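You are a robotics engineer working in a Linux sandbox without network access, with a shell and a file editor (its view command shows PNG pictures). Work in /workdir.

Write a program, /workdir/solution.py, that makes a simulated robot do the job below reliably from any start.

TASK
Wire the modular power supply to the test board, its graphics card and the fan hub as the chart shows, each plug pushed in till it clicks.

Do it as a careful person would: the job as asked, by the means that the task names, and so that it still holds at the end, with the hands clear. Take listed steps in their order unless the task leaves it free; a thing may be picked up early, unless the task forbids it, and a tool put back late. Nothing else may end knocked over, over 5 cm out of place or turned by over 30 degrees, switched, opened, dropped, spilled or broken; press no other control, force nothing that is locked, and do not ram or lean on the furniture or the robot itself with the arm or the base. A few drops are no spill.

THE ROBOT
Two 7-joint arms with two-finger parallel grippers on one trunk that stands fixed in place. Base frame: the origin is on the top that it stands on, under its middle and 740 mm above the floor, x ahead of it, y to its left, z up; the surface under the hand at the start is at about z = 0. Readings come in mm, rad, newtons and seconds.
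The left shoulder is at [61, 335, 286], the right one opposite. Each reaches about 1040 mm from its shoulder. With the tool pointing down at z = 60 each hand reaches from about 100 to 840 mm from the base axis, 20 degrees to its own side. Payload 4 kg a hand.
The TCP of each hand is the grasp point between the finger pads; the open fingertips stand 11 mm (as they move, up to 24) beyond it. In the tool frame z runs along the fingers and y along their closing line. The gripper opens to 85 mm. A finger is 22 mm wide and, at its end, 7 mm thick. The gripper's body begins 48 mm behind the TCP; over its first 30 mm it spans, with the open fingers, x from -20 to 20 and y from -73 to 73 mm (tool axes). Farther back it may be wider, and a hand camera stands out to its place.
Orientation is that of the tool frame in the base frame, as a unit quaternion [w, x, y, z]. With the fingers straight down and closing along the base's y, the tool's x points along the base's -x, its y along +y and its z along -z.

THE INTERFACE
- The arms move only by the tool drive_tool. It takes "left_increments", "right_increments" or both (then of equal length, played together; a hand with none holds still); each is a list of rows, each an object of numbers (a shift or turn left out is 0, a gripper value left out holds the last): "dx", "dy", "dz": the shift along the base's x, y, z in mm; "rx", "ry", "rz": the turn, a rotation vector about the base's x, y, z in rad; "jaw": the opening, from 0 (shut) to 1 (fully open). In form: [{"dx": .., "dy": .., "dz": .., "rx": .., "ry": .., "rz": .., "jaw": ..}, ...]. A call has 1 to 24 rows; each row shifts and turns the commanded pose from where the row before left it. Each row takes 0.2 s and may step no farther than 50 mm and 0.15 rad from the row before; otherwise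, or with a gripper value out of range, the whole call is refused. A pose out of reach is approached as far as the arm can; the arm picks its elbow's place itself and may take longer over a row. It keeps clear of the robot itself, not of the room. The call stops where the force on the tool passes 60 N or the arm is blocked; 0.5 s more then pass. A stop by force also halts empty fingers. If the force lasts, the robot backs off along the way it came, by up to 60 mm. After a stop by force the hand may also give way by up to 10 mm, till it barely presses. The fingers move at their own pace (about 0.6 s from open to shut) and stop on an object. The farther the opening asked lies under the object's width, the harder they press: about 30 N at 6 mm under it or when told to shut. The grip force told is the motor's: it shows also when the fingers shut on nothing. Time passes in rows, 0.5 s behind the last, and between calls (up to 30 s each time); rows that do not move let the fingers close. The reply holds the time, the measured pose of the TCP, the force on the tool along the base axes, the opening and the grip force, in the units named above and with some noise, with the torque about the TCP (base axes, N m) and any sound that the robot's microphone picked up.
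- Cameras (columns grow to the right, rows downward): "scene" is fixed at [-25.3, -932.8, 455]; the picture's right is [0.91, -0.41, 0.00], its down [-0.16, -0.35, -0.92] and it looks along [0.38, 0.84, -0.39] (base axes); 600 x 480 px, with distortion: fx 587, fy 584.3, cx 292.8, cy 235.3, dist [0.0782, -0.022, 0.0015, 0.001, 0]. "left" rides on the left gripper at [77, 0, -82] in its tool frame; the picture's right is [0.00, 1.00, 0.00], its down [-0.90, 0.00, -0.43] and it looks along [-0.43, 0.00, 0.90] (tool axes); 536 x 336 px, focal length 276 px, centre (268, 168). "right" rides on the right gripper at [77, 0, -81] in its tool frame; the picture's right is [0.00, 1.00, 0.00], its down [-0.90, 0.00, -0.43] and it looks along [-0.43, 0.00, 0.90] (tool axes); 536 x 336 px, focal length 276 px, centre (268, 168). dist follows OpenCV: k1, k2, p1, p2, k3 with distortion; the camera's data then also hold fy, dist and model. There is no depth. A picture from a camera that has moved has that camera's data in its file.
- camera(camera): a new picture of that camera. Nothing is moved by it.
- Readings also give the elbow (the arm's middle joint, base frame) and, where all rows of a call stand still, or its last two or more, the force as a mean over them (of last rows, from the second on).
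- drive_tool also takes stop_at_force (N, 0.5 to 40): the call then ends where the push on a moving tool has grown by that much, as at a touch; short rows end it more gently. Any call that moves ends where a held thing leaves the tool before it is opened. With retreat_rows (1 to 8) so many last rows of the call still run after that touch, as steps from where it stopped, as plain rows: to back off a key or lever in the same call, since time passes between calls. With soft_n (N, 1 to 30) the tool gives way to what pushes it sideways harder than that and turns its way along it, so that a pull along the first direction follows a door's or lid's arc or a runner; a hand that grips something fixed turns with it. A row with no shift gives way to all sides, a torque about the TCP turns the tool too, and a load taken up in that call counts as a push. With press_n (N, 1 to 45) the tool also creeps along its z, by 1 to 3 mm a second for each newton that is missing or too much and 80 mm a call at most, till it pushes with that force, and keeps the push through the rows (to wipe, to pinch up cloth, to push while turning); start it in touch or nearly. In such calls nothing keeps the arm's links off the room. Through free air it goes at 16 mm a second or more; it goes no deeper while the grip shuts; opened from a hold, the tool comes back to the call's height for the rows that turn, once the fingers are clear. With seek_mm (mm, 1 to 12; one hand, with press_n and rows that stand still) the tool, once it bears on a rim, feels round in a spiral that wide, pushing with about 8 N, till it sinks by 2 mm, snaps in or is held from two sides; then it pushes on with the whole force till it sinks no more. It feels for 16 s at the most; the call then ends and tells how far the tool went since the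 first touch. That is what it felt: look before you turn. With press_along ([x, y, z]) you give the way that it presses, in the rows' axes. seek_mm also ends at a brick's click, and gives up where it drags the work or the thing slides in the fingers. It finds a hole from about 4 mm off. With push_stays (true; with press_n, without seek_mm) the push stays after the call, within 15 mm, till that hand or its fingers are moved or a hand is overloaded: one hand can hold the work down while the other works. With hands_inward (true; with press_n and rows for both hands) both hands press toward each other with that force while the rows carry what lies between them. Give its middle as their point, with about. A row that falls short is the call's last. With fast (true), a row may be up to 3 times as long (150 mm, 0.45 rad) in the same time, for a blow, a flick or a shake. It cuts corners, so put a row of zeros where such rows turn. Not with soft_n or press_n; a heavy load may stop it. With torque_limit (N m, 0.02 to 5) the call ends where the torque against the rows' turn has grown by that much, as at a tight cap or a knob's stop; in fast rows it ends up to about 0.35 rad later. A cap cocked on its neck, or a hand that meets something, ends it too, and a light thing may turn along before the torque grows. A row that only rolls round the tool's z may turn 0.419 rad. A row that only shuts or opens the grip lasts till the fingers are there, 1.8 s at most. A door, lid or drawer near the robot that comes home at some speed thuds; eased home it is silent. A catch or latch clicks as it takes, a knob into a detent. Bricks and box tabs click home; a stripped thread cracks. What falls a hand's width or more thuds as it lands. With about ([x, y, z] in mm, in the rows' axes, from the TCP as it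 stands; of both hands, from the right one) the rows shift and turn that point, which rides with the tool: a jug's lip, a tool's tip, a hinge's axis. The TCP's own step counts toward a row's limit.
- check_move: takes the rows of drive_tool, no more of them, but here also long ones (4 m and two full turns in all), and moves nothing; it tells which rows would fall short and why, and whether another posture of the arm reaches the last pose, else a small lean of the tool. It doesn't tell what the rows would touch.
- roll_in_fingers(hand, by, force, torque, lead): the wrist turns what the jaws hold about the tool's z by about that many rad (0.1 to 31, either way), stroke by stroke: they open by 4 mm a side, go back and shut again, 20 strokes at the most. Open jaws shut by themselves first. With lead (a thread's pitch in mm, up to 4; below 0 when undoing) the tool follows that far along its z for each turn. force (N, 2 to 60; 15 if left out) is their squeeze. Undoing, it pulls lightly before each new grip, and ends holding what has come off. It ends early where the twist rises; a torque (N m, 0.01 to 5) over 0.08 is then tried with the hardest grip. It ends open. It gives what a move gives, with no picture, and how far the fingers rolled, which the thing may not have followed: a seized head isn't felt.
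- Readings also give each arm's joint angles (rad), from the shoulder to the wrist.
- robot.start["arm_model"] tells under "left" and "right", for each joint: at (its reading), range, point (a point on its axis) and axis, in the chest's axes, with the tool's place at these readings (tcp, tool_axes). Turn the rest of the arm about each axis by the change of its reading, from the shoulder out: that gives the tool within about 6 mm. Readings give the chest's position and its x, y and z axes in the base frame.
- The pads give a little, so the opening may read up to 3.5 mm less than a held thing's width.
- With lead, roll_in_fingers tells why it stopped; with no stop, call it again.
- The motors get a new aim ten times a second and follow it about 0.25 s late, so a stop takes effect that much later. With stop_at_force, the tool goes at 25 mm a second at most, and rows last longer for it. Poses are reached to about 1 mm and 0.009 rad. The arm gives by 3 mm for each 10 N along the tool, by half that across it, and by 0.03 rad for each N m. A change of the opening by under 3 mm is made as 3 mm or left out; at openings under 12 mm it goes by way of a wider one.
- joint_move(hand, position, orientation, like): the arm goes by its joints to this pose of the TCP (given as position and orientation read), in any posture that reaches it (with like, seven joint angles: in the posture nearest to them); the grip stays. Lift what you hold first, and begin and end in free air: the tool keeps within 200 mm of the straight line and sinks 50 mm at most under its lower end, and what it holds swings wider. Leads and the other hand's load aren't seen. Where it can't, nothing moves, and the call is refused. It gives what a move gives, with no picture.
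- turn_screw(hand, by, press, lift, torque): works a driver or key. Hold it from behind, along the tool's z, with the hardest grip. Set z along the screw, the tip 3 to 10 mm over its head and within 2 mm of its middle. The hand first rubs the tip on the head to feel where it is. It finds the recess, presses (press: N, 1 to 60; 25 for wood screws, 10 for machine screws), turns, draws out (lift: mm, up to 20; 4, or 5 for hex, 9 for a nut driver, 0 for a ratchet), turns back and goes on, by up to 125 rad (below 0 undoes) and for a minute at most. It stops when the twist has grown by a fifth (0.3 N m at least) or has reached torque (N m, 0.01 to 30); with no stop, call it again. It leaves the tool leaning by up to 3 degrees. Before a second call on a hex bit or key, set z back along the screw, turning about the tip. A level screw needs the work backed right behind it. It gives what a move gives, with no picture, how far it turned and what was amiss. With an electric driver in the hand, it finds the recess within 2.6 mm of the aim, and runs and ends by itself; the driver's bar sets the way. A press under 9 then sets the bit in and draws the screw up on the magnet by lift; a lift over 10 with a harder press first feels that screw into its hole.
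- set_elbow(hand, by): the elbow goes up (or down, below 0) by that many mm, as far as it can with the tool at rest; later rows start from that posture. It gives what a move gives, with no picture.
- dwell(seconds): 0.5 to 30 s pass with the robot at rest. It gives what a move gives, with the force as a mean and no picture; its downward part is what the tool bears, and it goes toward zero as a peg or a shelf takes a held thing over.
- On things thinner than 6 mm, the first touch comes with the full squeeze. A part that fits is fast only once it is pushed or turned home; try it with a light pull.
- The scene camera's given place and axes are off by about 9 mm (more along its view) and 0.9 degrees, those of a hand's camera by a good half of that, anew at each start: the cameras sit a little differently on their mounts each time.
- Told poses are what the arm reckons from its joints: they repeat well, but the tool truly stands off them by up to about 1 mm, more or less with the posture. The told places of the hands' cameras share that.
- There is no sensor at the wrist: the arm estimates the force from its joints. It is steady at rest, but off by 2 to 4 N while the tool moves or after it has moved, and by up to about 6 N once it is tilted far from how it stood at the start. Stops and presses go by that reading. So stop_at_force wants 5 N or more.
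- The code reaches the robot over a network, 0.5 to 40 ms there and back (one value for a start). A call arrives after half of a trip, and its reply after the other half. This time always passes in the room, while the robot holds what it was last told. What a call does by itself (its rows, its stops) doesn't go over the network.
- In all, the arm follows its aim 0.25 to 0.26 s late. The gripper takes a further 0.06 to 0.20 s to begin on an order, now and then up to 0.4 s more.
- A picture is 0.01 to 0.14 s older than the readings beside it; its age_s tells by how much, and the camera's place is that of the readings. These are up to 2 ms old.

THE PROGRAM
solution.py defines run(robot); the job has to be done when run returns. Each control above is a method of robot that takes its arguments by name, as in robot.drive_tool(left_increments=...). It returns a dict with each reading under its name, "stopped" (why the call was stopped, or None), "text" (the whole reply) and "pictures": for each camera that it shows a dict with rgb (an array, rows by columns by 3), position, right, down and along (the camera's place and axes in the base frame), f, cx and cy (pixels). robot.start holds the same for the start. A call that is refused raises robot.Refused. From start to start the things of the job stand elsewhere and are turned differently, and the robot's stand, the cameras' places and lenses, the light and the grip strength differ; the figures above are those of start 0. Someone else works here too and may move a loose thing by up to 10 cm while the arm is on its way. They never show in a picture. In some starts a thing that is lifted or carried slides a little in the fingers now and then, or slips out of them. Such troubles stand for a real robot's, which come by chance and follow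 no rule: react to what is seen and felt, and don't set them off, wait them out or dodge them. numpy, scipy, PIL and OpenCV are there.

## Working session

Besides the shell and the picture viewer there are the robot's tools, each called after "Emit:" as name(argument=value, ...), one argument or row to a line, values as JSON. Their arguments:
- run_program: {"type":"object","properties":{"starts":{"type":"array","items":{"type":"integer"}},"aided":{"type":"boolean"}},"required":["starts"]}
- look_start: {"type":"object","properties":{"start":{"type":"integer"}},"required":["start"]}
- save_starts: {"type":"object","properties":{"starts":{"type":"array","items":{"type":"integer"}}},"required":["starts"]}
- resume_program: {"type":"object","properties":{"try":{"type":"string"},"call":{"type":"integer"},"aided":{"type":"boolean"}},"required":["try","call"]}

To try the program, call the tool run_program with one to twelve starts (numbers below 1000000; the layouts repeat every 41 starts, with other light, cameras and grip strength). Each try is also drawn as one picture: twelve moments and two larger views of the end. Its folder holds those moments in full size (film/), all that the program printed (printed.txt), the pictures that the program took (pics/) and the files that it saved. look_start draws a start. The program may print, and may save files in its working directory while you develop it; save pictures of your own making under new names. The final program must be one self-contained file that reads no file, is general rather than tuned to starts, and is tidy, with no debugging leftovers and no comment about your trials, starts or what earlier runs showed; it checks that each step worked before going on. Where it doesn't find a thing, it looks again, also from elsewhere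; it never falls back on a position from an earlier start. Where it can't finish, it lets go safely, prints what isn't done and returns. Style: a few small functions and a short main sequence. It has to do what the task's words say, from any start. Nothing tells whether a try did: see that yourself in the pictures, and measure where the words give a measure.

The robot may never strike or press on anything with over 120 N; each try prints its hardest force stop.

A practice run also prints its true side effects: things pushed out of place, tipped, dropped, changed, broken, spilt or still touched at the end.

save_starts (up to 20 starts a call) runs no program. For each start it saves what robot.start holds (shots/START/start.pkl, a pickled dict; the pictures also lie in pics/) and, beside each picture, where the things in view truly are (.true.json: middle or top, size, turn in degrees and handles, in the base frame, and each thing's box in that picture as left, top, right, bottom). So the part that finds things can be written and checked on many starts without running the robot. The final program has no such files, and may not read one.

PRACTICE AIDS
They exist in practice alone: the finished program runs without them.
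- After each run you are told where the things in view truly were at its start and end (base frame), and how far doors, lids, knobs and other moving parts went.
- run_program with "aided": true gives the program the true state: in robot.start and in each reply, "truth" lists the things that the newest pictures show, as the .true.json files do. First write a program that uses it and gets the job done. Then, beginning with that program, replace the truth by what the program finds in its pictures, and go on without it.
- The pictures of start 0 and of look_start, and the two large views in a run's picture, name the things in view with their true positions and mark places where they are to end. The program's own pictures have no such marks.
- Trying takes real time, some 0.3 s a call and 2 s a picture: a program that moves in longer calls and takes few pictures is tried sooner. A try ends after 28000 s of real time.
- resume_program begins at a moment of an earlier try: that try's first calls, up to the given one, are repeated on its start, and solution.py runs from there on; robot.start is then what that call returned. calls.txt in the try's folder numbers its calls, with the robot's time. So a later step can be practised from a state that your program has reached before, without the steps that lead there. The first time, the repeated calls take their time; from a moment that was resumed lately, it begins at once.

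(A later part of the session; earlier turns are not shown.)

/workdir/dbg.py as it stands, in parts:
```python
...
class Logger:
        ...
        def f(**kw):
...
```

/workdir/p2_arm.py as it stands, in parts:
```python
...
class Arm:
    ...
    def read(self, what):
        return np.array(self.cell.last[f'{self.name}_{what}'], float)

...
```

```bash
cd /workdir && cat p3_vision.py p4_things.py p5_cell.py
```

```text
# ---------------------------------------------------------------- seeing

# Log ratios red/green and blue/green and log brightness, each against the mat: means, then spreads.
COLOURS = {'black': ([0.3, -0.1, -1.1], [0.13, 0.08, 0.35]), 'blue': ([-0.08, 0.43, -0.8], [0.16, 0.12, 0.4]),
           'white': ([0.3, -0.16, 0.0], [0.09, 0.06, 0.33]), 'red': ([1.35, -0.1, -1.1], [0.3, 0.13, 0.45]),
           'yellow': ([0.55, -0.8, -0.2], [0.15, 0.25, 0.45]), 'green': ([-0.05, -0.5, -0.4], [0.15, 0.13, 0.35]),
           'mat': ([0, 0, -0.2], [0.05, 0.04, 0.4]), 'wire': None, 'any': ([0, 0, 0], [9, 9, 9])}


def box(colour, x, y, z):
    return Record(colour=colour, low=np.array([min(x), min(y), min(z)], float), high=np.array([max(x), max(y), max(z)], float))


def ray_hits(origin, ways, part):
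    """How many times its own length each ray goes till it enters a box; infinite where it misses."""
    ways = 1 / (ways + np.float32(1e-9))
    a, b = (part.low - origin).astype('f') * ways, (part.high - origin).astype('f') * ways
    near, far = np.minimum(a, b), np.maximum(a, b)
    near, far = np.maximum(np.maximum(near[..., 0], near[..., 1]), near[..., 2]), np.minimum(np.minimum(far[..., 0], far[..., 1]), far[..., 2])
    return np.where((near < far) & (near > 0), near, np.inf)


class Shape:
    """A thing made of boxes, sampled along the rims of its faces and all over them, as far as `reach` from its origin."""

    def __init__(self, parts, step, reach=np.inf):
        self.parts, self.colours = parts, sorted({part.colour for part in parts})
        rows = []
        for part, (k, i, j), side in itertools.product(parts, ((0, 1, 2), (1, 2, 0), (2, 0, 1)), (0, 1)):
            size, e = part.high - part.low, np.eye(3)
            corner, normal = part.low + side * size * e[k], (2 * side - 1) * e[k]
            spread = lambda axis, gap: (np.arange(n := int(np.ceil(size[axis] / gap))) + 0.5)[:, None] / n * size * e[axis]
            tail = lambda along, area: [*along, *normal, area, self.colours.index(part.colour)]
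            for a, b in ((i, j), (j, i)):
                line = spread(a, step)
                rows += [[*(corner + p + end * size * e[b]), *tail(size * e[a] / len(line), 0)] for p in line for end in (0, 1)]
            if part.colour != 'any':
                grid = (spread(i, 1.3 * step)[:, None] + spread(j, 1.3 * step)).reshape(-1, 3)
                rows += [[*(corner + p), *tail([0, 0, 0], size[i] * size[j] / len(grid))] for p in grid]
        rows = np.array(rows, 'f')
        rows = rows[norm(rows[:, :3], axis=1) < reach]
        rows = rows[np.all([box_gap(rows[:, :3] + 0.1 * rows[:, 6:9], part.low, part.high) > -0.01 for part in parts], 0)]
        self.points, self.along, self.normals, self.areas, self.layers = rows[:, :3], rows[:, 3:6], rows[:, 6:9], rows[:, 9], rows[:, 10]
        self.middle = self.points.mean(0)

    def facing(self, eyes):
        """How squarely each sample is seen from each eye; zero where it is turned away or hidden."""
        ways = (self.points - eyes[:, None]).astype('f')
        clear = np.all([ray_hits(eyes[:, None], ways, part) > 0.999 for part in self.parts], 0)
        return np.maximum(-(unit(ways) * self.normals).sum(-1), 0) * clear


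class View:
    """A picture, ready for shapes to be held against it. `known` lists the poses and boxes of what else is in it."""

    def __init__(self, picture, camera, tint, known=()):
        self.picture, self.camera, self.tint, self.maps = picture, camera, tint, (None,)
        self.focus, self.centre = picture['f'], (picture['cx'], picture['cy'])
        image = cv2.GaussianBlur(picture['rgb'].astype('f'), (0, 0), 0.7)
        self.tones = tones(image) - np.r_[tint, 0].astype('f')
        mat = norm(self.tones[..., :2], axis=-1) < 0.1
        self.tones[..., 2] -= np.median(self.tones[..., 2][mat]) if mat.mean() > 0.04 else np.percentile(self.tones[..., 2], 75)
        dx, dy = cv2.Scharr(image, -1, 1, 0) / 32, cv2.Scharr(image, -1, 0, 1) / 32
        edges = np.dstack([(dy * dy - dx * dx).mean(2), -2 * (dx * dy).mean(2)])
        self.edges = edges / (cv2.dilate(norm(edges, axis=2), np.ones((5, 5))) + (1 + 0.015 * image.mean(2)) ** 2)[..., None]
        v, u = np.mgrid[0.5:mat.shape[0]:2, 0.5:mat.shape[1]:2]
        rays = np.dstack([(u - self.centre[0]) / self.focus, (v - self.centre[1]) / self.focus, np.ones_like(u)]) @ camera[:3, :3].T
        depth, behind = np.full(u.shape, 1e4, 'f'), np.full(u.shape, -1, np.int8)
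        for T, parts in known:
            eye, ways = apply(inv(T), camera[:3, 3]), (rays @ T[:3, :3]).astype('f')
            for part in parts:
                hits = ray_hits(eye, ways, part)
                behind[hits < depth] = list(COLOURS).index(part.colour)
                depth = np.minimum(depth, hits)
        self.depth, self.behind = (grid.repeat(2, 0).repeat(2, 1) for grid in (depth, behind))

    def among(self, known, correction=pose()):
        return View(self.picture, correction @ self.camera, self.tint, known)

    def likeness(self, colour):
        mean, spread = np.array(COLOURS[colour], 'f')
        return np.tanh(2 - (self.tones - mean) ** 2 @ spread ** -2 / 3)

    def evidence(self, colour):
        """From -1 to 1, how much each pixel speaks for a new thing of that colour. A known thing that may look so explains it away."""
        if colour == 'wire':
            return -self.likeness('mat') * (self.behind < 0)
        if isinstance(colour, tuple):
            return np.max([self.likeness(strand) for strand in colour], 0)
        explained = np.isin(self.behind, [list(COLOURS).index(name) for name in (colour, 'any')])
        return np.minimum(self.likeness(colour), 1 - explained).astype('f')

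    def glance(self, colour, points, blur):
        """The evidence for a colour around points, and which of them are in sight."""
        x, y, z = apply(inv(self.camera), points).T
        u, v = (np.round(k / np.maximum(z, 1) * self.focus + centre).astype(int) for k, centre in zip((x, y), self.centre))
        inside = (u >= 0) & (u < self.depth.shape[1]) & (v >= 0) & (v < self.depth.shape[0]) & (z > 1)
        seen = self.layers([colour], round(blur * self.focus / np.median(z[inside]) if inside.any() else 0, 1))[v * inside, u * inside]
        return seen[:, 2], inside & (z < seen[:, 3] + 3)

    def layers(self, colours, blur):
        """Blurred maps of edges, colour and depth, one under the other for the colours."""
        if self.maps[0] != (colours, blur):
            soft = lambda image: cv2.GaussianBlur(image, (0, 0), blur) if blur else image
            edges = soft(self.edges) * np.float32(np.hypot(1, blur))
            self.maps = (colours, blur), np.vstack([np.dstack([edges, soft(self.evidence(colour)), self.depth]) for colour in colours])
        return self.maps[1]

    def score(self, shape, poses, blur):
        """How well the shape matches at groups of near poses (groups, n, 4, 4): by edges, by colour, and the most these could be."""
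        local = (inv(self.camera) @ poses).astype('f')
        facing = shape.facing(inv(local[:, 0])[:, :3, 3])
        used = facing.any(0) | (np.arange(len(shape.areas)) == 0)
        facing, areas, layers = facing[:, None, used], shape.areas[used], shape.layers[used]
        x, y, z = np.moveaxis(local[..., :3, :3] @ shape.points[used].T + local[..., :3, 3:], 2, 0)
        tx, ty, tz = np.moveaxis(local[..., :3, :3] @ shape.along[used].T, 2, 0)
        far = np.median(z)
        z = np.maximum(z, 1)
        x, y = x / z, y / z
        tx, ty = tx - x * tz, ty - y * tz
        u, v = x * self.focus + self.centre[0], y * self.focus + self.centre[1]
        height, width = self.depth.shape
        pixels = round(2 * blur * self.focus / max(far, 60)) / 2
        maps = self.layers(shape.colours, pixels)
        seen = cv2.remap(maps, u.reshape(-1, len(areas)), (v + layers * height).reshape(-1, len(areas)), cv2.INTER_LINEAR).reshape(*u.shape, 4)
        shown = (u > 0) & (u < width - 1) & (v > 0) & (v < height - 1) & (z < seen[..., 3] + 3)
        length = np.sqrt(tx * tx + ty * ty) + np.float32(1e-6)
        rims, faces = shown * np.minimum(5 * facing, 1), shown * facing * areas
        return np.stack([(rims * (seen[..., 0] * (tx * tx - ty * ty) + seen[..., 1] * 2 * tx * ty) / length).sum(-1), (faces * seen[..., 2]).sum(-1),
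                         (rims * length).sum(-1), faces.sum(-1)])


def told(picture):
    return pose(picture['position'], np.stack([picture[k] for k in ('right', 'down', 'along')], 1))


def tones(image):
    red, green, blue = np.moveaxis(np.log(image + np.float32(6)), -1, 0)
    return np.dstack([red - green, blue - green, green])


def mat_tint(rgb):
    """The commonest colour in a picture of the mat."""
    ratios = tones(cv2.blur(rgb.astype('f'), (5, 5)))[..., :2].reshape(-1, 2)[::7]
    ratios = ratios[ratios[:, 1] - ratios[:, 0] > np.median(ratios[:, 1] - ratios[:, 0])]
    return np.median(ratios, 0)


def nudge(steps, pivot):
    """Poses that shift by steps[..., :3] and turn by steps[..., 3:] degrees about a pivot."""
    axes = Rot.from_rotvec(steps[..., 3:].reshape(-1, 3), degrees=True).as_matrix().reshape(*steps.shape[:-1], 3, 3)
    return pose(steps[..., :3] + pivot - axes @ pivot, axes)


def fit(shape, views, seeds, spread, blurs, penalty=lambda poses: 0, most=16, keep=1):
    """Climbs from seed poses to those where the shape matches best, by ever smaller random steps, one round for each blur."""
    seeds, spread = np.reshape(seeds, (-1, 4, 4)), np.array(spread, float)

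    def worth(poses, blur, weights=(1, 0.15, 0, 0)):
        return np.tensordot(weights, sum(view.score(shape, poses, blur) for view in views), 1) - penalty(poses)
    counts = np.geomspace(min(len(seeds), most), min(keep, len(seeds)), len(blurs)).round().astype(int)
    for blur, count in zip(blurs, counts):
        if count < len(seeds):
            seeds = seeds[np.argsort(-worth(seeds[:, None], blur)[:, 0])[:count]]
        steps = random.normal(size=(count, int(np.clip(400 / count, 12, 60)), 6)) * spread * (blur + 0.15)
        steps = np.concatenate([0 * steps[:, :1], steps, -steps], 1)
        ranks = np.argsort(np.argsort(-worth(seeds[:, None] @ nudge(steps, shape.middle), blur)))
        weights = 0.6 ** (ranks * 25 / steps.shape[1])
        seeds = seeds @ nudge((weights[..., None] * steps).sum(1) / weights.sum(1)[:, None], shape.middle)
    worths = worth(seeds[:, None], 0, (1, 0.3, -0.2, 0))[:, 0]  # In the end, edges that are due but missing count against a pose.
    return seeds[np.argsort(-worths)], np.sort(worths)[::-1]


def fading(first, rounds):
    return np.geomspace(first + 0.1, 0.1, rounds) - 0.1


def straying(expected, spread, views=()):
    """A penalty on poses for lying off an expected one, whose doubt is `spread` (mm and degrees along its axes).

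    A single view tells little of distance, so a shift along its line of sight counts much more."""
    sight = 5 / max(spread[:3]) * unit(apply(inv(expected), views[0].camera[:3, 3])) if len(views) == 1 else np.zeros(3)

    def penalty(poses):
        off = inv(expected) @ poses
        spin = Rot.from_matrix(off[..., :3, :3].reshape(-1, 3, 3)).as_rotvec(degrees=True).reshape(*off.shape[:-2], 3)
        return ((np.concatenate([off[..., :3, 3], spin], -1) / spread) ** 2).sum(-1) + (off[..., :3, 3] @ sight) ** 2
    return penalty


# ---------------------------------------------------------------- the things of the job

WIDTH = {'black': 52.4, 'blue': 22.6, 'white': 18.8, 'red': 14.6}
LEAD = {'black': 335, 'blue': 335, 'white': 430, 'red': 430}
WIRE = {'black': 12, 'blue': 6, 'white': 8, 'red': 7}
STRANDS = {'black': ('red', 'yellow'), 'blue': ('blue',), 'white': ('yellow',), 'red': ('red',)}
NOSE = {'black': 3.9, 'blue': 2.2, 'white': 3.9, 'red': 3.9}


def span(half):
    return -half, half


def pads(width):
    return [box('any', span(11), side * (width / 2 + np.array(layer)), (tip(width) - 37.2, tip(width)))
            for side in (-1, 1) for layer in ((0.15, 1.6), (1.6, 6.75))]


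def hand_parts(width):
    links = [box('any', span(x), (side * width / 2, side * (width / 2 + y)), (-60, tip(width) - z))
             for side in (-1, 1) for x, y, z in ((8, 15, 8), (14, 24, 37))]
    return pads(width) + links + [box('any', span(14), span(73), (-80, -32)), box('any', span(40), span(45), (-300, -75))]


def plug_parts(colour):
    half = WIDTH[colour] / 2
    pins = [y + np.array(span(1.7)) for y in (-7.7, -2.6, 2.6, 7.7)] if colour == 'blue' else [span(half - 1.35)]
    return [box(colour, (-13.2, 0), span(half), span(5)), box(colour, (-13.6, 7), span(2.9), (7.4, 8.6)), box('wire', (-34, -13.2), span(2), span(2)),
            *[box(colour, (0, 9.8), y, span(NOSE[colour] - 0.15)) for y in pins]]


def socket_parts(colour):
    half, high = WIDTH[colour] / 2 + 0.5, NOSE[colour] + 1.8
    return [box(colour, (0, 13), span(half), span(high)), box('any', (-0.05, 0), span(half - 1.5), span(high - 1.5)),
            box('yellow', (1.5, 4.1), span(3.1), (high, high + 1.4))]


def carried(T, parts):
    """Boxes moved by a pose that turns by right angles only."""
    return [box(part.colour, *apply(T, [part.low, part.high]).T) for part in parts]


def upright(x, y, z, lug):
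    return pose([x, y, z], turn('ZY', lug, 90))


# Each fixture with its place on the bench, as seen from the power supply; its largest parts come first.
FIXTURES = {
    'power supply': Record(
        place=pose([0, 0, 0]),
        sockets={'black': pose([-83.3, 35.3, 30]), 'blue': pose([-83.3, -40.8, 30]), 'white': pose([-83.3, 35.3, 63.8]), 'red': pose([-83.3, -40.8, 63.8])},
        parts=[box('black', span(70), span(74.5), (0, 85))]),
    'test board': Record(
        place=pose([-151, 215.5, 0]),
        sockets={'black': upright(36, -76.3, 32.5, -90), 'white': upright(101, 44.5, 32.5, 0), 'red': upright(-59.5, -60.6, 116.5, 180)},
        parts=[box('white', span(127.5), span(101.6), (0, 8)), box('black', span(114), span(88), (8, 19.5)), box('black', (-70, -53), (-80.5, 60), (26, 103.4)),
               box('any', (-34, 98), (-45.4, -41.6), (19.5, 51.5)), box('black', (-5, 65), (-28, 42), (19.5, 58.6)), box('any', (-53, -51), (-80.5, 95), (19.5, 104.6)),
               box('any', (-72, -52), (95, 96.5), (19.5, 105)), box('any', (-20, 60), (68, 96), (19.5, 50)), box('white', (85, 100), (72, 92), (19.5, 46))]),
    'fan hub': Record(
        place=pose([-241, 0, 0]),
        sockets={'blue': upright(6, 0, 26, 0)},
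        parts=[box('black', span(21.2), span(35.2), (0, 12)), box('green', span(19), span(33), (12, 13)), box('white', span(11.5), span(57.5), (0, 2))]
        + [box('white', (-15.3, -10.9), (y - 5, y + 5), (13, 18.6)) for y in (-24, -8, 8, 24)]),
}
BENCH = [part for fixture in FIXTURES.values() for part in carried(fixture.place, fixture.parts[:3])]
for fixture in FIXTURES.values():
    fixture.parts += [part for colour, T in fixture.sockets.items() for part in carried(T, socket_parts(colour))]
BLACK_LOOP = [box('any', (-172, -142), (35, 70), (30, 60)), box('any', (-170, -138), (70, 180), (42, 90)), box('any', (-156, -108), (130, 180), (60, 124))]
WALLS = [box('any', (230, 400), span(2000), (0, 2000)), box('any', span(2000), (730, 900), (0, 2000))]
CHART, CHART_LEAN = [box('any', (0, 100), span(235), (0, 305))], pose(axes=turn('y', 29))
CHART_FOOT = [box('white', (0, 14), span(210), (0, 0.5)), box('mat', (-14, 0), span(210), (0, 0.4))]
UNSEEN = [box('any', (120, 800), span(800), (0, 125)), box('any', (400, 800), (-150, 800), (0, 270)), box('any', (590, 800), span(800), (0, 2000)),
          box('any', span(800), (480, 800), (0, 2000))]


# ---------------------------------------------------------------- the work cell

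UP = (0, 0, 1)
SURROUNDINGS = {(name, colour): Shape(carried(inv(T), fixture.parts), 2, 35 if name == 'test board' else 45)
                for name, fixture in FIXTURES.items() for colour, T in fixture.sockets.items()}


class Cell:
    """The robot and what it knows of the things around it."""

    def __init__(self, robot):
        self.robot, self.last, self.sounds = robot, robot.start, []
        self.things, self.seated, self.keep_out = {}, {}, [(pose(), UNSEEN)]
        self.left, self.right = self.arms = Arm(self, 'left'), Arm(self, 'right')

    def call(self, what, **arguments):
        try:
            self.last = getattr(self.robot, what)(**arguments)
        except self.robot.Refused as reason:
            raise Trouble(f'a move was refused: {reason}')
        self.sounds.append(str(self.last.get('heard', '')))
        return self.last

    def heard(self, sound, since):
        return sum(sounds.count(sound) for sounds in self.sounds[since:])

    def known(self, arms=None, fixtures=True):
        """The poses and boxes of what the cameras are expected to show."""
        hands = [(arm.tool, hand_parts(arm.width)) for arm in arms or self.arms]
        return hands + [*self.seated.values()] + [*self.things.values()] * fixtures

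    def clearance(self, points, table=True):
        """The distance from points to the table, the things on it and the robot's mast."""
        x, y, z = np.moveaxis(points, -1, 0)
        mast = np.stack([40 - 0.35 * (np.clip(z, 100, 700) - 100), 0 * y, np.minimum(z, 700)], -1)
        gaps = np.minimum(z if table else np.inf, norm(points - mast, axis=-1) - 45)
        for T, parts in [*self.things.values(), *self.seated.values(), *self.keep_out]:
            gaps = np.minimum(gaps, parts_gap(points @ inv(T)[:3, :3].T + inv(T)[:3, 3], parts))
        return gaps

    def hidden(self, point, eyes, arm):
        """From which eyes a known thing or the arm's hand covers the point."""
        ways = (eyes - point).astype('f')
        return np.any([ray_hits(apply(inv(T), point), ways @ T[:3, :3], part) < 1 for T, parts in self.known([arm]) for part in parts], 0)

    def take_turn(self, point):
        """The arm on the side of a point, with the other one out of its way."""
        arm = self.left if point[1] > 0 else self.right
        arm.other.retire()
        return arm

    def socket(self, job):
        return self.things[job.fixture][0] @ FIXTURES[job.fixture].sockets[job.colour]


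def parts_gap(points, parts):
    low, high = np.array([(part.low, part.high) for part in parts], 'f').transpose(1, 2, 0)
    out = [np.maximum(low[k] - points[..., k, None].astype('f'), points[..., k, None].astype('f') - high[k]) for k in range(3)]
    return (np.sqrt(sum(np.maximum(k, 0) ** 2 for k in out)) + np.minimum(np.maximum(np.maximum(out[0], out[1]), out[2]), 0)).min(-1)


def quality(shape, views, T):
    """The shares of a shape's edges and colours that the views bear out."""
    edges, colours, rims, faces = sum(view.score(shape, T[None, None], 0) for view in views).ravel()
    return edges / (rims + 20), colours / (faces + 20)


def calibrate(arm, targets):
    """Takes pictures from above, and finds from them the colour of the mat and, by the fingers, how the camera truly sits."""
    shots = [(arm.look(np.array(target), 400, UP), arm.tool) for target in targets]
    arm.tint = np.median([mat_tint(view.picture['rgb']) for view, _ in shots], 0)
    seeds = nudge(random.normal(size=(400, 6)) * [4, 4, 6, 0, 0, 0], np.zeros(3))
    fingers, _ = fit(Shape(pads(arm.width), 2), [View(view.picture, arm.lens, arm.tint) for view, _ in shots], seeds,
                     [1, 1, 1, 0.2, 0.2, 0.2], fading(1.5, 24), straying(pose(), [6, 6, 6, 0.4, 0.4, 0.4]))
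    arm.lens = inv(fingers[0]) @ arm.lens
    return [View(view.picture, tool @ arm.lens, arm.tint, [(tool, hand_parts(85))]) for view, tool in shots]


def survey(cell):
    """Finds the fixtures and the chart from above, and gives each arm a place to wait at."""
    views = [view for arm in cell.arms for view in calibrate(arm, [(300, 130 * arm.side, 0), (380, 220 * arm.side, 0), (300, 330 * arm.side, 0)])]
    shape, grid = Shape(BENCH, 20), np.mgrid[280:700:25, -400:150:25, 0:1].reshape(3, -1).T
    bench = fit(shape, views, pose(grid), [1, 1, 0, 0, 0, 0.3], fading(12, 12), most=4)[0][0]
    print('bench', six(bench), np.round(quality(shape, views, bench), 2))  # dbg
    if quality(shape, views, bench)[1] < 0.2:
        raise Trouble('the power supply and the test board were not found')
    seeds = bench @ nudge(random.uniform(-1, 1, (1500, 6)) * [60, 70, 0, 0, 0, 12] + [0, 305, 0, 0, 0, 0], np.zeros(3))
    chart = fit(Shape(CHART_FOOT, 8), views, seeds, [1, 3, 0, 0, 0, 0.4], fading(6, 12), most=6)[0][0]
    cell.things = {name: (bench @ fixture.place, fixture.parts) for name, fixture in FIXTURES.items()}
    cell.things['chart'], cell.keep_out = (chart @ CHART_LEAN, CHART), [(bench, WALLS)]
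    for arm in cell.arms:
        waits = [arm.plan([pose([250, y * arm.side, 400], turn('ZY', 0, 180))]) for y in ((430, 400) if arm.side > 0 else (580, 550))]
        arm.rest = min(waits, key=lambda wait: wait[0])[1][0]
        arm.retire()


def measure_fixture(cell, job):
    """Looks at the job's socket from close by and corrects the pose of its fixture. Returns the views."""
    socket, (T, parts) = cell.socket(job), cell.things[job.fixture]
    arm, shape = cell.take_turn(socket[:3, 3]), Shape(parts, 2 if job.fixture == 'fan hub' else 5)
    ways = unit(UP - 1.3 * socket[:3, 0]) + [(0, -0.35, 0), (0, 0.35, 0)] - 0.5 * socket[2, 0] * socket[:3, 2]
    shots = [(arm.look(socket[:3, 3], 170, way), cell.known(fixtures=False)) for way in ways]
    views = [view.among(rest) for view, rest in shots]
    seeds = T @ nudge(random.normal(size=(100, 6)) * [4, 4, 0, 0, 0, 0.5], np.zeros(3))
    found = fit(shape, views, seeds, [1, 1, 0, 0, 0, 0.3], fading(2, 14), straying(T, [4, 4, 1, 1, 1, 0.4]), most=4)[0][0]
    print(' fixture', job.fixture, six(found), six(inv(T) @ found), np.round(quality(shape, views, found), 2))  # dbg
    cell.things[job.fixture] = found, parts
    return [view.among(rest + [*cell.things.values()]) for view, rest in shots]


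def locate_socket(job, arm, view):
    """Where the job's socket appears to be in a view, in which the arm holds a plug before it."""
    socket = arm.cell.socket(job)
    view = view.among(arm.cell.known(fixtures=False) + [(arm.plug, plug_parts(job.colour))])
    seeds = socket @ pose(random.normal(size=(150, 3)) * 2)
    return fit(SURROUNDINGS[job.fixture, job.colour], [view], seeds, [1, 1, 1, 0, 0, 0], fading(1, 10), straying(socket, [1.5] * 6, [view]), most=3)[0][0]
```

```bash
cd /workdir && cat dbg.py b.sh sub.py lg2.sh at.sh; cat t11.py; ls runs | tail -50
```

```text
import re, pickle, time, traceback, warnings
warnings.filterwarnings('ignore')
class Logger:
    """development wrapper: logs each call, saves pictures with readings and truth"""
    def __init__(self, robot):
        self.r, self.start, self.Refused, self.last, self.n, self.k = robot, robot.start, robot.Refused, robot.start, 0, 0
        self.truth = robot.start.get('truth'); self.alltruth = {}; self.cell = None; self.notes = []
    def refresh(self, cam):
        self.camera(camera=cam); return ''
    def record(self, name, kw, r):
        slim = lambda r: r and {k: v for k, v in r.items() if k not in ('pictures', 'arm_model', 'truth')}
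        with open('calls.pkl', 'ab') as f: pickle.dump((self.k, name, kw, slim(self.last), slim(r)), f)
    def state(self):
        c = self.cell
        return c and dict(things=dict(c.things), seated=dict(c.seated), keep_out=list(c.keep_out), lens={a.name: a.lens for a in c.arms}, tint={a.name: a.tint for a in c.arms}, rest={a.name: a.rest for a in c.arms}, grip={a.name: a.grip for a in c.arms}, call=self.k)
    def __getattr__(self, name):
        def f(**kw):
            self.k += 1
            try:
                r = getattr(self.r, name)(**kw)
            except self.r.Refused as e:
                self.record(name, kw, None); print(f'    #{self.k} REFUSED', name, str(e)[:300]); raise
            if name != 'camera': self.record(name, kw, r)
            if name == 'camera':
                pickle.dump(dict(cam=kw['camera'], pic=r['pictures'][kw['camera']], reading={k: v for k, v in self.last.items() if k not in ('pictures', 'arm_model')}, truth=r.get('truth'), state=self.state()), open(f'snap_{self.n:03d}.pkl', 'wb'))
                self.truth = r.get('truth')
                for nm in {t['name'] for t in self.truth or []}: self.alltruth[nm] = [t for t in self.truth if t['name'] == nm]
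                print(f'    #{self.k} snap {self.n} {kw["camera"]}'); self.n += 1
                return r
            self.last = r
            h = kw.get('hand') or ('left' if 'left_increments' in kw else 'right')
            opts = {k: (np.round(v, 2).tolist() if k == 'press_along' else v) for k, v in kw.items() if k not in ('hand', 'position', 'orientation', 'like') and not k.endswith('increments')}
            extra = {k: v for k, v in r.items() if not k.startswith(('left', 'right', 'chest', 'stop', 'hardest')) and k not in ('t', 'text', 'pictures', 'truth')}
            if name == 'joint_move':
                print(f'    #{self.k} jm', h[0], r['t'], r[h + '_position'], 'e', round(float(norm(np.subtract(r[h + '_position'], kw['position']))), 1), 'q', np.round(r[h + '_joint angles'], 1).tolist(), 'dq', round(float(np.abs(np.subtract(r[h + '_joint angles'], kw['like'])).max()), 2), 'F', r[h + '_contact_force'], 'w', r[h + '_width'], (r['stopped'] or '')[:200], extra or '')
            else:
                print(f'    #{self.k} dr', h[0], r['t'], r[h + '_position'], 'F', r[h + '_contact_force'], 'T', r[h + '_ft_torque'], 'w', r[h + '_width'], r[h + '_gripper_force'], opts or '', (r['stopped'] or '')[:110], extra or '')
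            return r
        return f

def six(T): return np.r_[T[:3, 3], np.degrees(Rot.from_matrix(T[:3, :3]).as_rotvec())].round(1)
np.set_printoptions(suppress=True, precision=2, linewidth=200, legacy='1.25')
def note(what, colour, P, *more):
    ts = [t for t in LOG.truth or [] if t['name'].startswith(colour) and 'plug' in t['name']]
    c = apply(P, [-8.8, 0, 1.8]); txt = ''
    if ts:
        t = min(ts, key=lambda t: norm(c - t['centre']))
        txt = f"| truth-est {((t['centre'] - c) @ P[:3, :3]).round(1)} yaw {t['yaw'] + 90} tilt {t['tilt']} z {t['foot_top_z']}"
    ypr = Rot.from_matrix(P[:3, :3]).as_euler('ZYX', degrees=True).round().astype(int)
    print(' ', what, colour, P[:3, 3].round(1), ypr, *more, txt)
    LOG.notes.append((LOG.n - 1, what, colour, P)); pickle.dump(LOG.notes, open('notes.pkl', 'wb'))
_init = Cell.__init__
def _hook(self, robot):
    _init(self, robot); robot.cell = self
Cell.__init__ = _hook
def restore(robot, state):
    robot.start.setdefault('pictures', {}).update({n: dict(position=[0, 0, 0], right=[1, 0, 0], down=[0, 1, 0], along=[0, 0, 1]) for n in ('left', 'right')})
    cell = Cell(robot); cell.things, cell.seated, cell.keep_out = dict(state['things']), dict(state['seated']), list(state['keep_out'])
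    for a in cell.arms:
        a.lens, a.tint, a.rest, a.grip = state['lens'][a.name], state['tint'][a.name], state.get('rest', {}).get(a.name, a.joints), state.get('grip', {}).get(a.name)
    return cell
_run = run
def run(robot):
    global LOG
    import sys
    out = sys.stdout
    sys.stdout = open('log.txt', 'w', buffering=1)
    LOG = Logger(robot)
    try:
        _run(LOG)
    except Exception:
        print(traceback.format_exc())
    sys.stdout.close(); sys.stdout = out
    text = open('log.txt').read()
    print(text.count('\nok '), 'ok;', text.count("'pop"), 'pops;', '; '.join(re.sub(r'^(...)\w* plug, (.).*?: (the )?', r'\1-\2:', l)[:36] for l in text.split('\n') if l and not l.startswith((' ', 'ok', 'bench', 'Not')))[-300:])
./mk.sh p1_head.py p2_arm.py p3_vision.py p4_things.py p5_cell.py p6_plugs.py p7_plan.py p8_act.py "$@" dbg.py
def sub(path, pairs):
    s=open(path).read()
    for a,b in pairs:
        if isinstance(a,tuple):
            i=s.index(a[0]); j=s.index(a[1],i) if a[1] else len(s); s=s[:i]+b+s[j:]
        else:
            assert a in s,(path,a); s=s.replace(a,b)
    open(path,'w').write(s)
#!/bin/bash
grep -E '^ (pick|depth|laid|JOB|handover|hop|wedge|rim|caught)|^  (ready|in sock)|^[a-zA-Z]|'"'pop" runs/$1/log.txt | sed -E 's/^  ready [a-z]+ \[[^]]*\] \[[^]]*\] +\| truth-est/  rdy/; s/ z \[.*//; s/^ +(#[0-9]+).*pop.*/ POP\1/; s/ +/ /g; s/pick ([a-z]+) ([a-z])[a-z]+ ([a-z]+ -?[0-9]+) -?[0-9]+ \[.*\]/\1 \2 \3/; s/(handover [0-9]+) .*/\1/; s/ hop [-0-9.]+ [-0-9.]+ ([-0-9.]+) \[.*/~\1/; s/ yaw / y/; s/ tilt / t/; s/\.0 t/ t/; s/^(...)[a-z]* plug, (.)[a-z ]*: (the )?/XX \1-\2 /; s/ in socket\? ([-0-9.]+) \[ *([-0-9.]+).*/ in?\1,\2/; s/laid \[ *([-0-9]+)[.0-9]* ([-0-9]+).*/laid \1 \2/; s/True/T/; s/False/F/; s/depth /d/' | awk '/^ JOB/{printf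 "\n"; next} /^~/{printf "%s", $0; next} {printf " |%s", substr($0,1,60)}' | sed 's/| /|/g; s/\[ /[/g'; echo
#!/bin/bash
# at.sh RUN "JOB text" from-pattern [to-pattern] [width]
awk -v j=" JOB $2" 'index($0,j)==1{f=1;next} /^ JOB/{f=0} f' runs/$1/log.txt | grep -v '^  option' | sed -n "/$3/,/${4:-NEVER}/p" | sed -E "s/, 'press_along': \[[^]]*\]//; s/stopped in row ([0-9]+) \((left|right) hand\): /STOP\1 /; s/the force on the tool changed by as much as was asked[^{]*/touch/; s/^ +//; s/, /,/g; s/ T \[[^]]*\]//; s/ q \[[^]]*\]//; s/'//g; s/ +/ /g; s/stop_at_force/saf/" | cut -c1-${5:-150}
from lib import *
def fake(s):
    c=Cell.__new__(Cell); c.last=dict(s['reading']); st=s['state']; th=st['things']
    if 'seated' in st: c.things,c.seated,c.keep_out=dict(th),dict(st['seated']),list(st['keep_out'])
    else:
        c.things={k:v for k,v in th.items() if isinstance(k,str) and k!='walls'}; c.seated={k:v for k,v in th.items() if isinstance(k,tuple)}; c.keep_out=[th['walls']]
        if len(c.seated)>=2: c.keep_out.append((th['power supply'][0],BLACK_LOOP))
    c.last['pictures']={n:dict(position=[0,0,0],right=[1,0,0],down=[0,1,0],along=[0,0,1]) for n in ('left','right')}
    c.left,c.right=c.arms=Arm(c,'left'),Arm(c,'right')
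    for a in c.arms:
        a.lens=st['lens'][a.name]; a.tint=st['tint'][a.name]
        a.rest=st['rest'][a.name] if 'rest' in st else np.array([.8,-.3,.5,2,.1,1.4,2.7] if a.side>0 else [-1.4,.6,-2.3,2,.4,1.6,2.2])
    for a in c.arms:
        if 1: a.rest=min([a.plan([pose([250,y*a.side,400],turn('ZY',0,180))]) for y in ((430,400) if a.side>0 else (580,550))],key=lambda w:w[0])[1][0]
    return c
def fakejob(c,colour,fixture):
    j=Record(colour=colour,fixture=fixture,tried=[],attempts=1,vain_searches=0,since=0,home=np.array([330.,-300 if colour in('black','blue') else 300,0])); j.socket=c.socket(j)
    j.anchor=next((T for (_,k),(T,_) in c.seated.items() if k==colour),None); j.takes=socket_grips(c,j); return j
023_start3
024_start0
024_start10
024_start12
024_start14
024_start17
024_start20
024_start21
024_start25
024_start3
024_start37
024_start38
024_start9
025_start41
025_start44
025_start50
025_start51
025_start53
025_start55
025_start58
025_start61
025_start62
025_start66
025_start78
025_start79
026_start78
027_start78
028_start78
029_start78
030_start50
031_start44
032_start100
032_start83
032_start84
032_start86
032_start87
032_start88
032_start89
032_start90
032_start93
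032_start95
032_start97
032_start98
033_start68
033_start76
033_start83
034_start83
035_start76
036_start76
037_start76
```

```bash
cd /workdir && cat t77.py; python3 t77.py | tail -60; cat t73.py | head -40
```

```text
import re,glob,numpy as np
np.set_printoptions(suppress=True,linewidth=200)
rows=[]
for f in sorted(glob.glob('runs/025_*/log.txt')+glob.glob('runs/032_*/log.txt')):
    L=open(f).read().split('\n')
    for i,l in enumerate(L):
        if l.startswith('  sockets') and L[i+1].startswith('  refit'):
            n=l.count('['); m=re.match(r'  refit (\w+) \[.*?\] \[(.*?)\] \[(.*?)\] (-?\d+) (-?\d+) \[(.*?)\] \| truth-est \[(.*?)\] yaw (\S+) tilt (\d+)',L[i+1])
            v=lambda s: np.array(s.split(),float)
            ypr=v(m[2]); ch=v(m[3]); q=v(m[6]); e=v(m[7]); tilt=int(m[9])
            rest=[]
            for x in L[i+2:]:
                if x.startswith(('  sockets',' JOB')): break
                rest.append(x)
            res='T' if any(x.startswith(' depth') and 'True' in x for x in rest) else 'W' if any(x.startswith('ok') for x in rest) else 'F' if any(x.startswith(' depth') for x in rest) else 'miss'
            hops=sum(x.startswith(' hop') for x in rest)
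            rows.append((q[0],q[1],f[5:17],m[1],n,int(m[4]),int(m[5]),ch[4],e,abs(90-abs(ypr[1])-tilt) if tilt<80 else abs(abs(ypr[1])-abs(90-tilt)),res,hops,l[9:]))
rows=[r for r in rows if r[4]==1]
print(len(rows))
for r in sorted(rows,key=lambda r:r[0]+0.3*r[1]):
    if r[0]+.3*r[1]<0.16 or r[10]!='T' or r[11]>3: print(round(r[0]+.3*r[1],2),*r)
s=np.array([r[0]+.3*r[1] for r in rows]); ok=np.array([r[10]=='T' for r in rows])
for a,b in ((-1,.1),(.1,.15),(.15,.2),(.2,.25),(.25,.3),(.3,.4),(.4,1)): m=(s>a)&(s<=b); print(a,b,m.sum(),ok[m].mean().round(2))
205
-0.11 0.03 -0.48 032_start87/ white 1 -100 -65 -13.8 [ 1.1 -1.3  3.6] 9.0 F 1  [-0.9  0.5  1.8]
-0.08 0.08 -0.53 032_start87/ white 1 -80 -79 1.1 [ 4.1 -0.6  2.3] 13.0 F 2  [-0.   0.7 -0.1]
0.1 0.18 -0.27 025_start44/ red 1 -35 -22 -1.0 [ 4.9  0.  -1.8] 38.0 F 2  [ 0.2 -0.5  0. ]
0.13 0.25 -0.41 032_start100 white 1 -47 -47 -1.0 [ 0.7 -1.   0.1] 1.0 T 1  [-0.4  0.9 -0.5]
0.15 0.24 -0.29 025_start53/ white 1 -29 -28 -0.2 [ 0.3  0.9 -0. ] 2.0 T 1  [-0.1 -0.1 -0.3]
0.16 0.23 -0.25 032_start93/ white 1 -30 -38 1.6 [-0.3  0.8  0.3] 2.0 T 1  [-0.5  0.6 -1.1]
0.16 0.25 -0.31 032_start87/ white 1 -54 -16 -13.3 [ 0.4 -0.7  5.8] 11.0 F 1  [ 0.9  1.7 -2.4]
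0.16 0.27 -0.37 025_start79/ blue 1 -35 -33 -0.6 [ 0.8 -0.4 -0.1] 1.0 T 1  [0.2 0.9 0.2]
0.16 0.21 -0.15 025_start44/ white 1 -16 -13 -1.1 [ 0.1  0.5 -0.1] 1.0 W 1  [-0.   0.3 -0.1]
0.19 0.26 -0.24 032_start84/ white 1 -17 -6 -1.8 [-0.5  0.7  0.1] 1.0 W 1  [ 1.4 -1.7  1.4]
0.19 0.2 -0.03 025_start78/ black 1 -13 -5 0.8 [-0.5 -6.8 -0.9] 1.0 miss 13  [ 0.2  0.5 -0.9]
0.2 0.23 -0.1 025_start58/ white 1 -4 0 -2.7 [ 0.1 -0.5  1.4] 1.0 W 1  [ 1.   0.8 -0.2]
0.21 0.27 -0.21 032_start87/ white 1 -7 -6 -1.3 [-0.9 -0.5 -1.2] 0.0 miss 13  [ 2.7 -5.1  5. ]
0.22 0.22 -0.01 025_start61/ black 1 5 9 -1.2 [-1.1 -0.7  0.2] 1.0 T 7  [1.  0.4 0.4]
0.22 0.22 -0.01 032_start84/ white 1 3 6 -2.3 [-0.1  0.2  0.4] 1.0 F 1  [ 0.3 -0.2  0.1]
0.22 0.23 -0.04 032_start100 black 1 -2 7 0.7 [0.5 0.4 0.1] 0.0 miss 13  [-0.7 -0.1 -0.8]
0.22 0.29 -0.23 032_start100 blue 1 -5 -4 0.2 [-0.4  0.6 -0.7] 3.0 T 4  [-3.  -0.4 -3.3]
0.23 0.23 -0.01 025_start61/ red 1 9 10 -0.1 [-0.2 -0.6 -0. ] 1.0 F 2  [ 0.3 -0.7  0.4]
0.23 0.24 -0.03 032_start100 black 1 3 18 -3.2 [0.6 0.1 1.6] 1.0 T 11  [-0.5  0.2 -0.4]
0.23 0.24 -0.02 025_start66/ black 1 12 15 -1.8 [-0.6  0.1  0.8] 0.0 T 7  [ 0.4  0.7 -0.2]
0.25 0.25 0.01 032_start98/ black 1 28 30 -2.1 [ 1.8 -0.   2.5] 0.0 F 3  [-1.6 -0.3 -0.5]
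0.26 0.26 -0.01 025_start58/ blue 1 20 21 -0.4 [-0.6 -0.3 -0.7] 1.0 T 4  [-3.2 -0.8 -3.4]
0.27 0.29 -0.07 032_start98/ black 1 -21 15 -4.0 [-2.3  0.7 -3.7] 2.0 T 12  [-1.8  0.5 -3.4]
0.28 0.29 -0.04 025_start41/ blue 1 21 23 -0.6 [-0.8  0.4 -0.4] 0.0 F 2  [-0.1 -0.1  0.6]
0.28 0.32 -0.14 025_start53/ red 1 -34 2 -19.9 [ 0.5  0.3 -1.4] 25.0 F 2  [ 0.5 -1.3  0.4]
0.29 0.27 0.08 025_start58/ blue 1 33 34 0.6 [-1.5  0.5  0.5] 2.0 F 2  [0.1 0.2 0.3]
0.3 0.22 0.26 032_start95/ red 1 39 41 0.6 [-1.1 -0.2  0.9] 7.0 T 6  [ 1.3 -0.2  1.2]
0.3 0.28 0.08 032_start95/ white 1 27 36 -3.1 [ 1.  -0.8 -0.3] 1.0 W 1  [ 0.1 -0.2 -0. ]
0.31 0.25 0.21 025_start78/ black 1 72 102 -6.5 [ 0.3 -0.3 -0.4] 5.0 F 1  [-0.2  0.2 -0.7]
0.32 0.36 -0.14 025_start44/ blue 1 25 28 0.7 [-0.4 -0.2 -0. ] 1.0 W 1  [0.1 0.4 0.1]
0.32 0.33 -0.02 025_start53/ blue 1 39 41 0.1 [-0.4 -0.5 -0.5] 2.0 T 4  [-3.2  0.5 -2.9]
0.33 0.3 0.11 025_start66/ red 1 0 42 -2.7 [ 0.3  1.1 -1.7] 3.0 miss 13  [-0.6  0.4 -0.3]
0.34 0.22 0.39 032_start98/ red 1 49 52 1.7 [-6.1  0.1  4.2] 8.0 W 3  [ 2.  -1.8  2.8]
0.34 0.26 0.27 025_start61/ black 1 129 139 -2.5 [ 0.5  0.2 -0.6] 1.0 T 4  [-4.8  1.5 -5.7]
0.39 0.29 0.33 032_start89/ blue 1 82 87 -1.7 [-1.3  0.7 -0.5] 0.0 T 4  [-2.6  1.7 -3. ]
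0.41 0.27 0.48 032_start98/ blue 1 97 114 -3.0 [1.7 0.  3. ] 1.0 F 6  [-2.  -1.5 -1. ]
0.5 0.37 0.42 032_start83/ blue 1 112 116 0.2 [-0.2 -0.3 -0.4] 1.0 miss 13  [-0.6  0.5  0.3]
0.65 0.45 0.66 025_start50/ black 1 1 57 12.1 [ 6.1 -2.4 -6. ] 12.0 W 1  [-0. -0.  0.]
-1 0.1 3 0.0
0.1 0.15 1 1.0
0.15 0.2 14 0.64
0.2 0.25 53 0.92
0.25 0.3 62 0.94
0.3 0.4 60 0.92
0.4 1 12 0.75
exec(open('/workdir/lib.py').read())
def calls(run):
    with open(f'runs/{run}/calls.pkl','rb') as f:
        while True:
            try: yield pickle.load(f)
            except EOFError: return
if __name__=='__main__':
  for run in sorted(glob.glob('runs/02[45]_*')+glob.glob('runs/032_*')):
    run=run[5:]
    try: cs=list(calls(run))
    except FileNotFoundError: continue
    for k,name,kw,last,r in cs:
        if r and (l:=[key for key in r if 'leant' in key]):
            h='left' if 'left' in l[0] else 'right'
            print(run[4:],k,name[0],l[0][4:].replace('leant on something, up to ',''),'blk' if r['stopped'] else '', 'elbow',np.round(last[h+'_elbow']).astype(int),'->',np.round(r[h+'_elbow']).astype(int),'tcp',np.round(r[h+'_position']).astype(int), r.get('head pan, tilt',''))
```

```bash
cd /workdir && cat > t78.py <<'E'
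exec(open('/workdir/t73.py').read().split("if __name__")[0])
import re
for run in sorted(glob.glob('runs/025_*')+glob.glob('runs/032_*')):
    L=open(run+'/log.txt').read().split('\n')
    job=None
    for i,l in enumerate(L):
        if l.startswith(' JOB'): job=l[5:]
        if l.startswith(' pick'):
            kind=l.split()[3]; h=l.split()[2][0]
            # after close: first dr with grip force > 10
            fs=[];held=False;res=''
            for x in L[i+1:]:
                if x.startswith((' JOB','  sockets','  take',' laid')): break
                if x and not x.startswith(' '): res=x[-40:]
                m=re.match(r'    #(\d+) (dr|jm) (\w) .*?\[(.*?)\].* F \[(.*?)\].* w ([\d.]+)( [\d.]+)?',x)
                if m and m[3]==h:
                    if m[2]=='dr' and float(m[7])>10: held=True
                    if m[2]=='dr' and float(m[7])<5 and held: break
                    if held: fs.append((m[2][0],int(float(m[4].split(',')[2])),int(np.linalg.norm(np.array(m[5].split(','),float)))))
            if fs and max(f[2] for f in fs[1:] or [(0,0,0)])>13: print(run[5:],job,kind,' '.join(f'{a}{z}:{f}' for a,z,f in fs[:9]),res)
E
python3 t78.py
```

```text
025_start61 red power supply 4 lead d40:3 d90:3 j155:4 j165:34 ower supply: the plug must be taken anew
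025_start66 red power supply 3 body d35:3 d59:2 j97:21 j161:1 j159:2 j157:1 j44:2 wer supply: no free way for the left arm
032_start83 white test board 3 nose d32:1 d57:2 j152:24 j160:1 e commanded pose is now the measured one
032_start83 white test board 7 nose d29:2 d54:2 j148:25 j159:2 e commanded pose is now the measured one
032_start83 white test board 9 nose d29:2 d54:2 j148:21 j163:4 j170:4 
032_start83 white power supply 1 body d26:0 d51:5 j110:20 j146:1 e commanded pose is now the measured one
032_start83 white power supply 9 body d29:1 d54:3 j114:19 j158:2 e commanded pose is now the measured one
```

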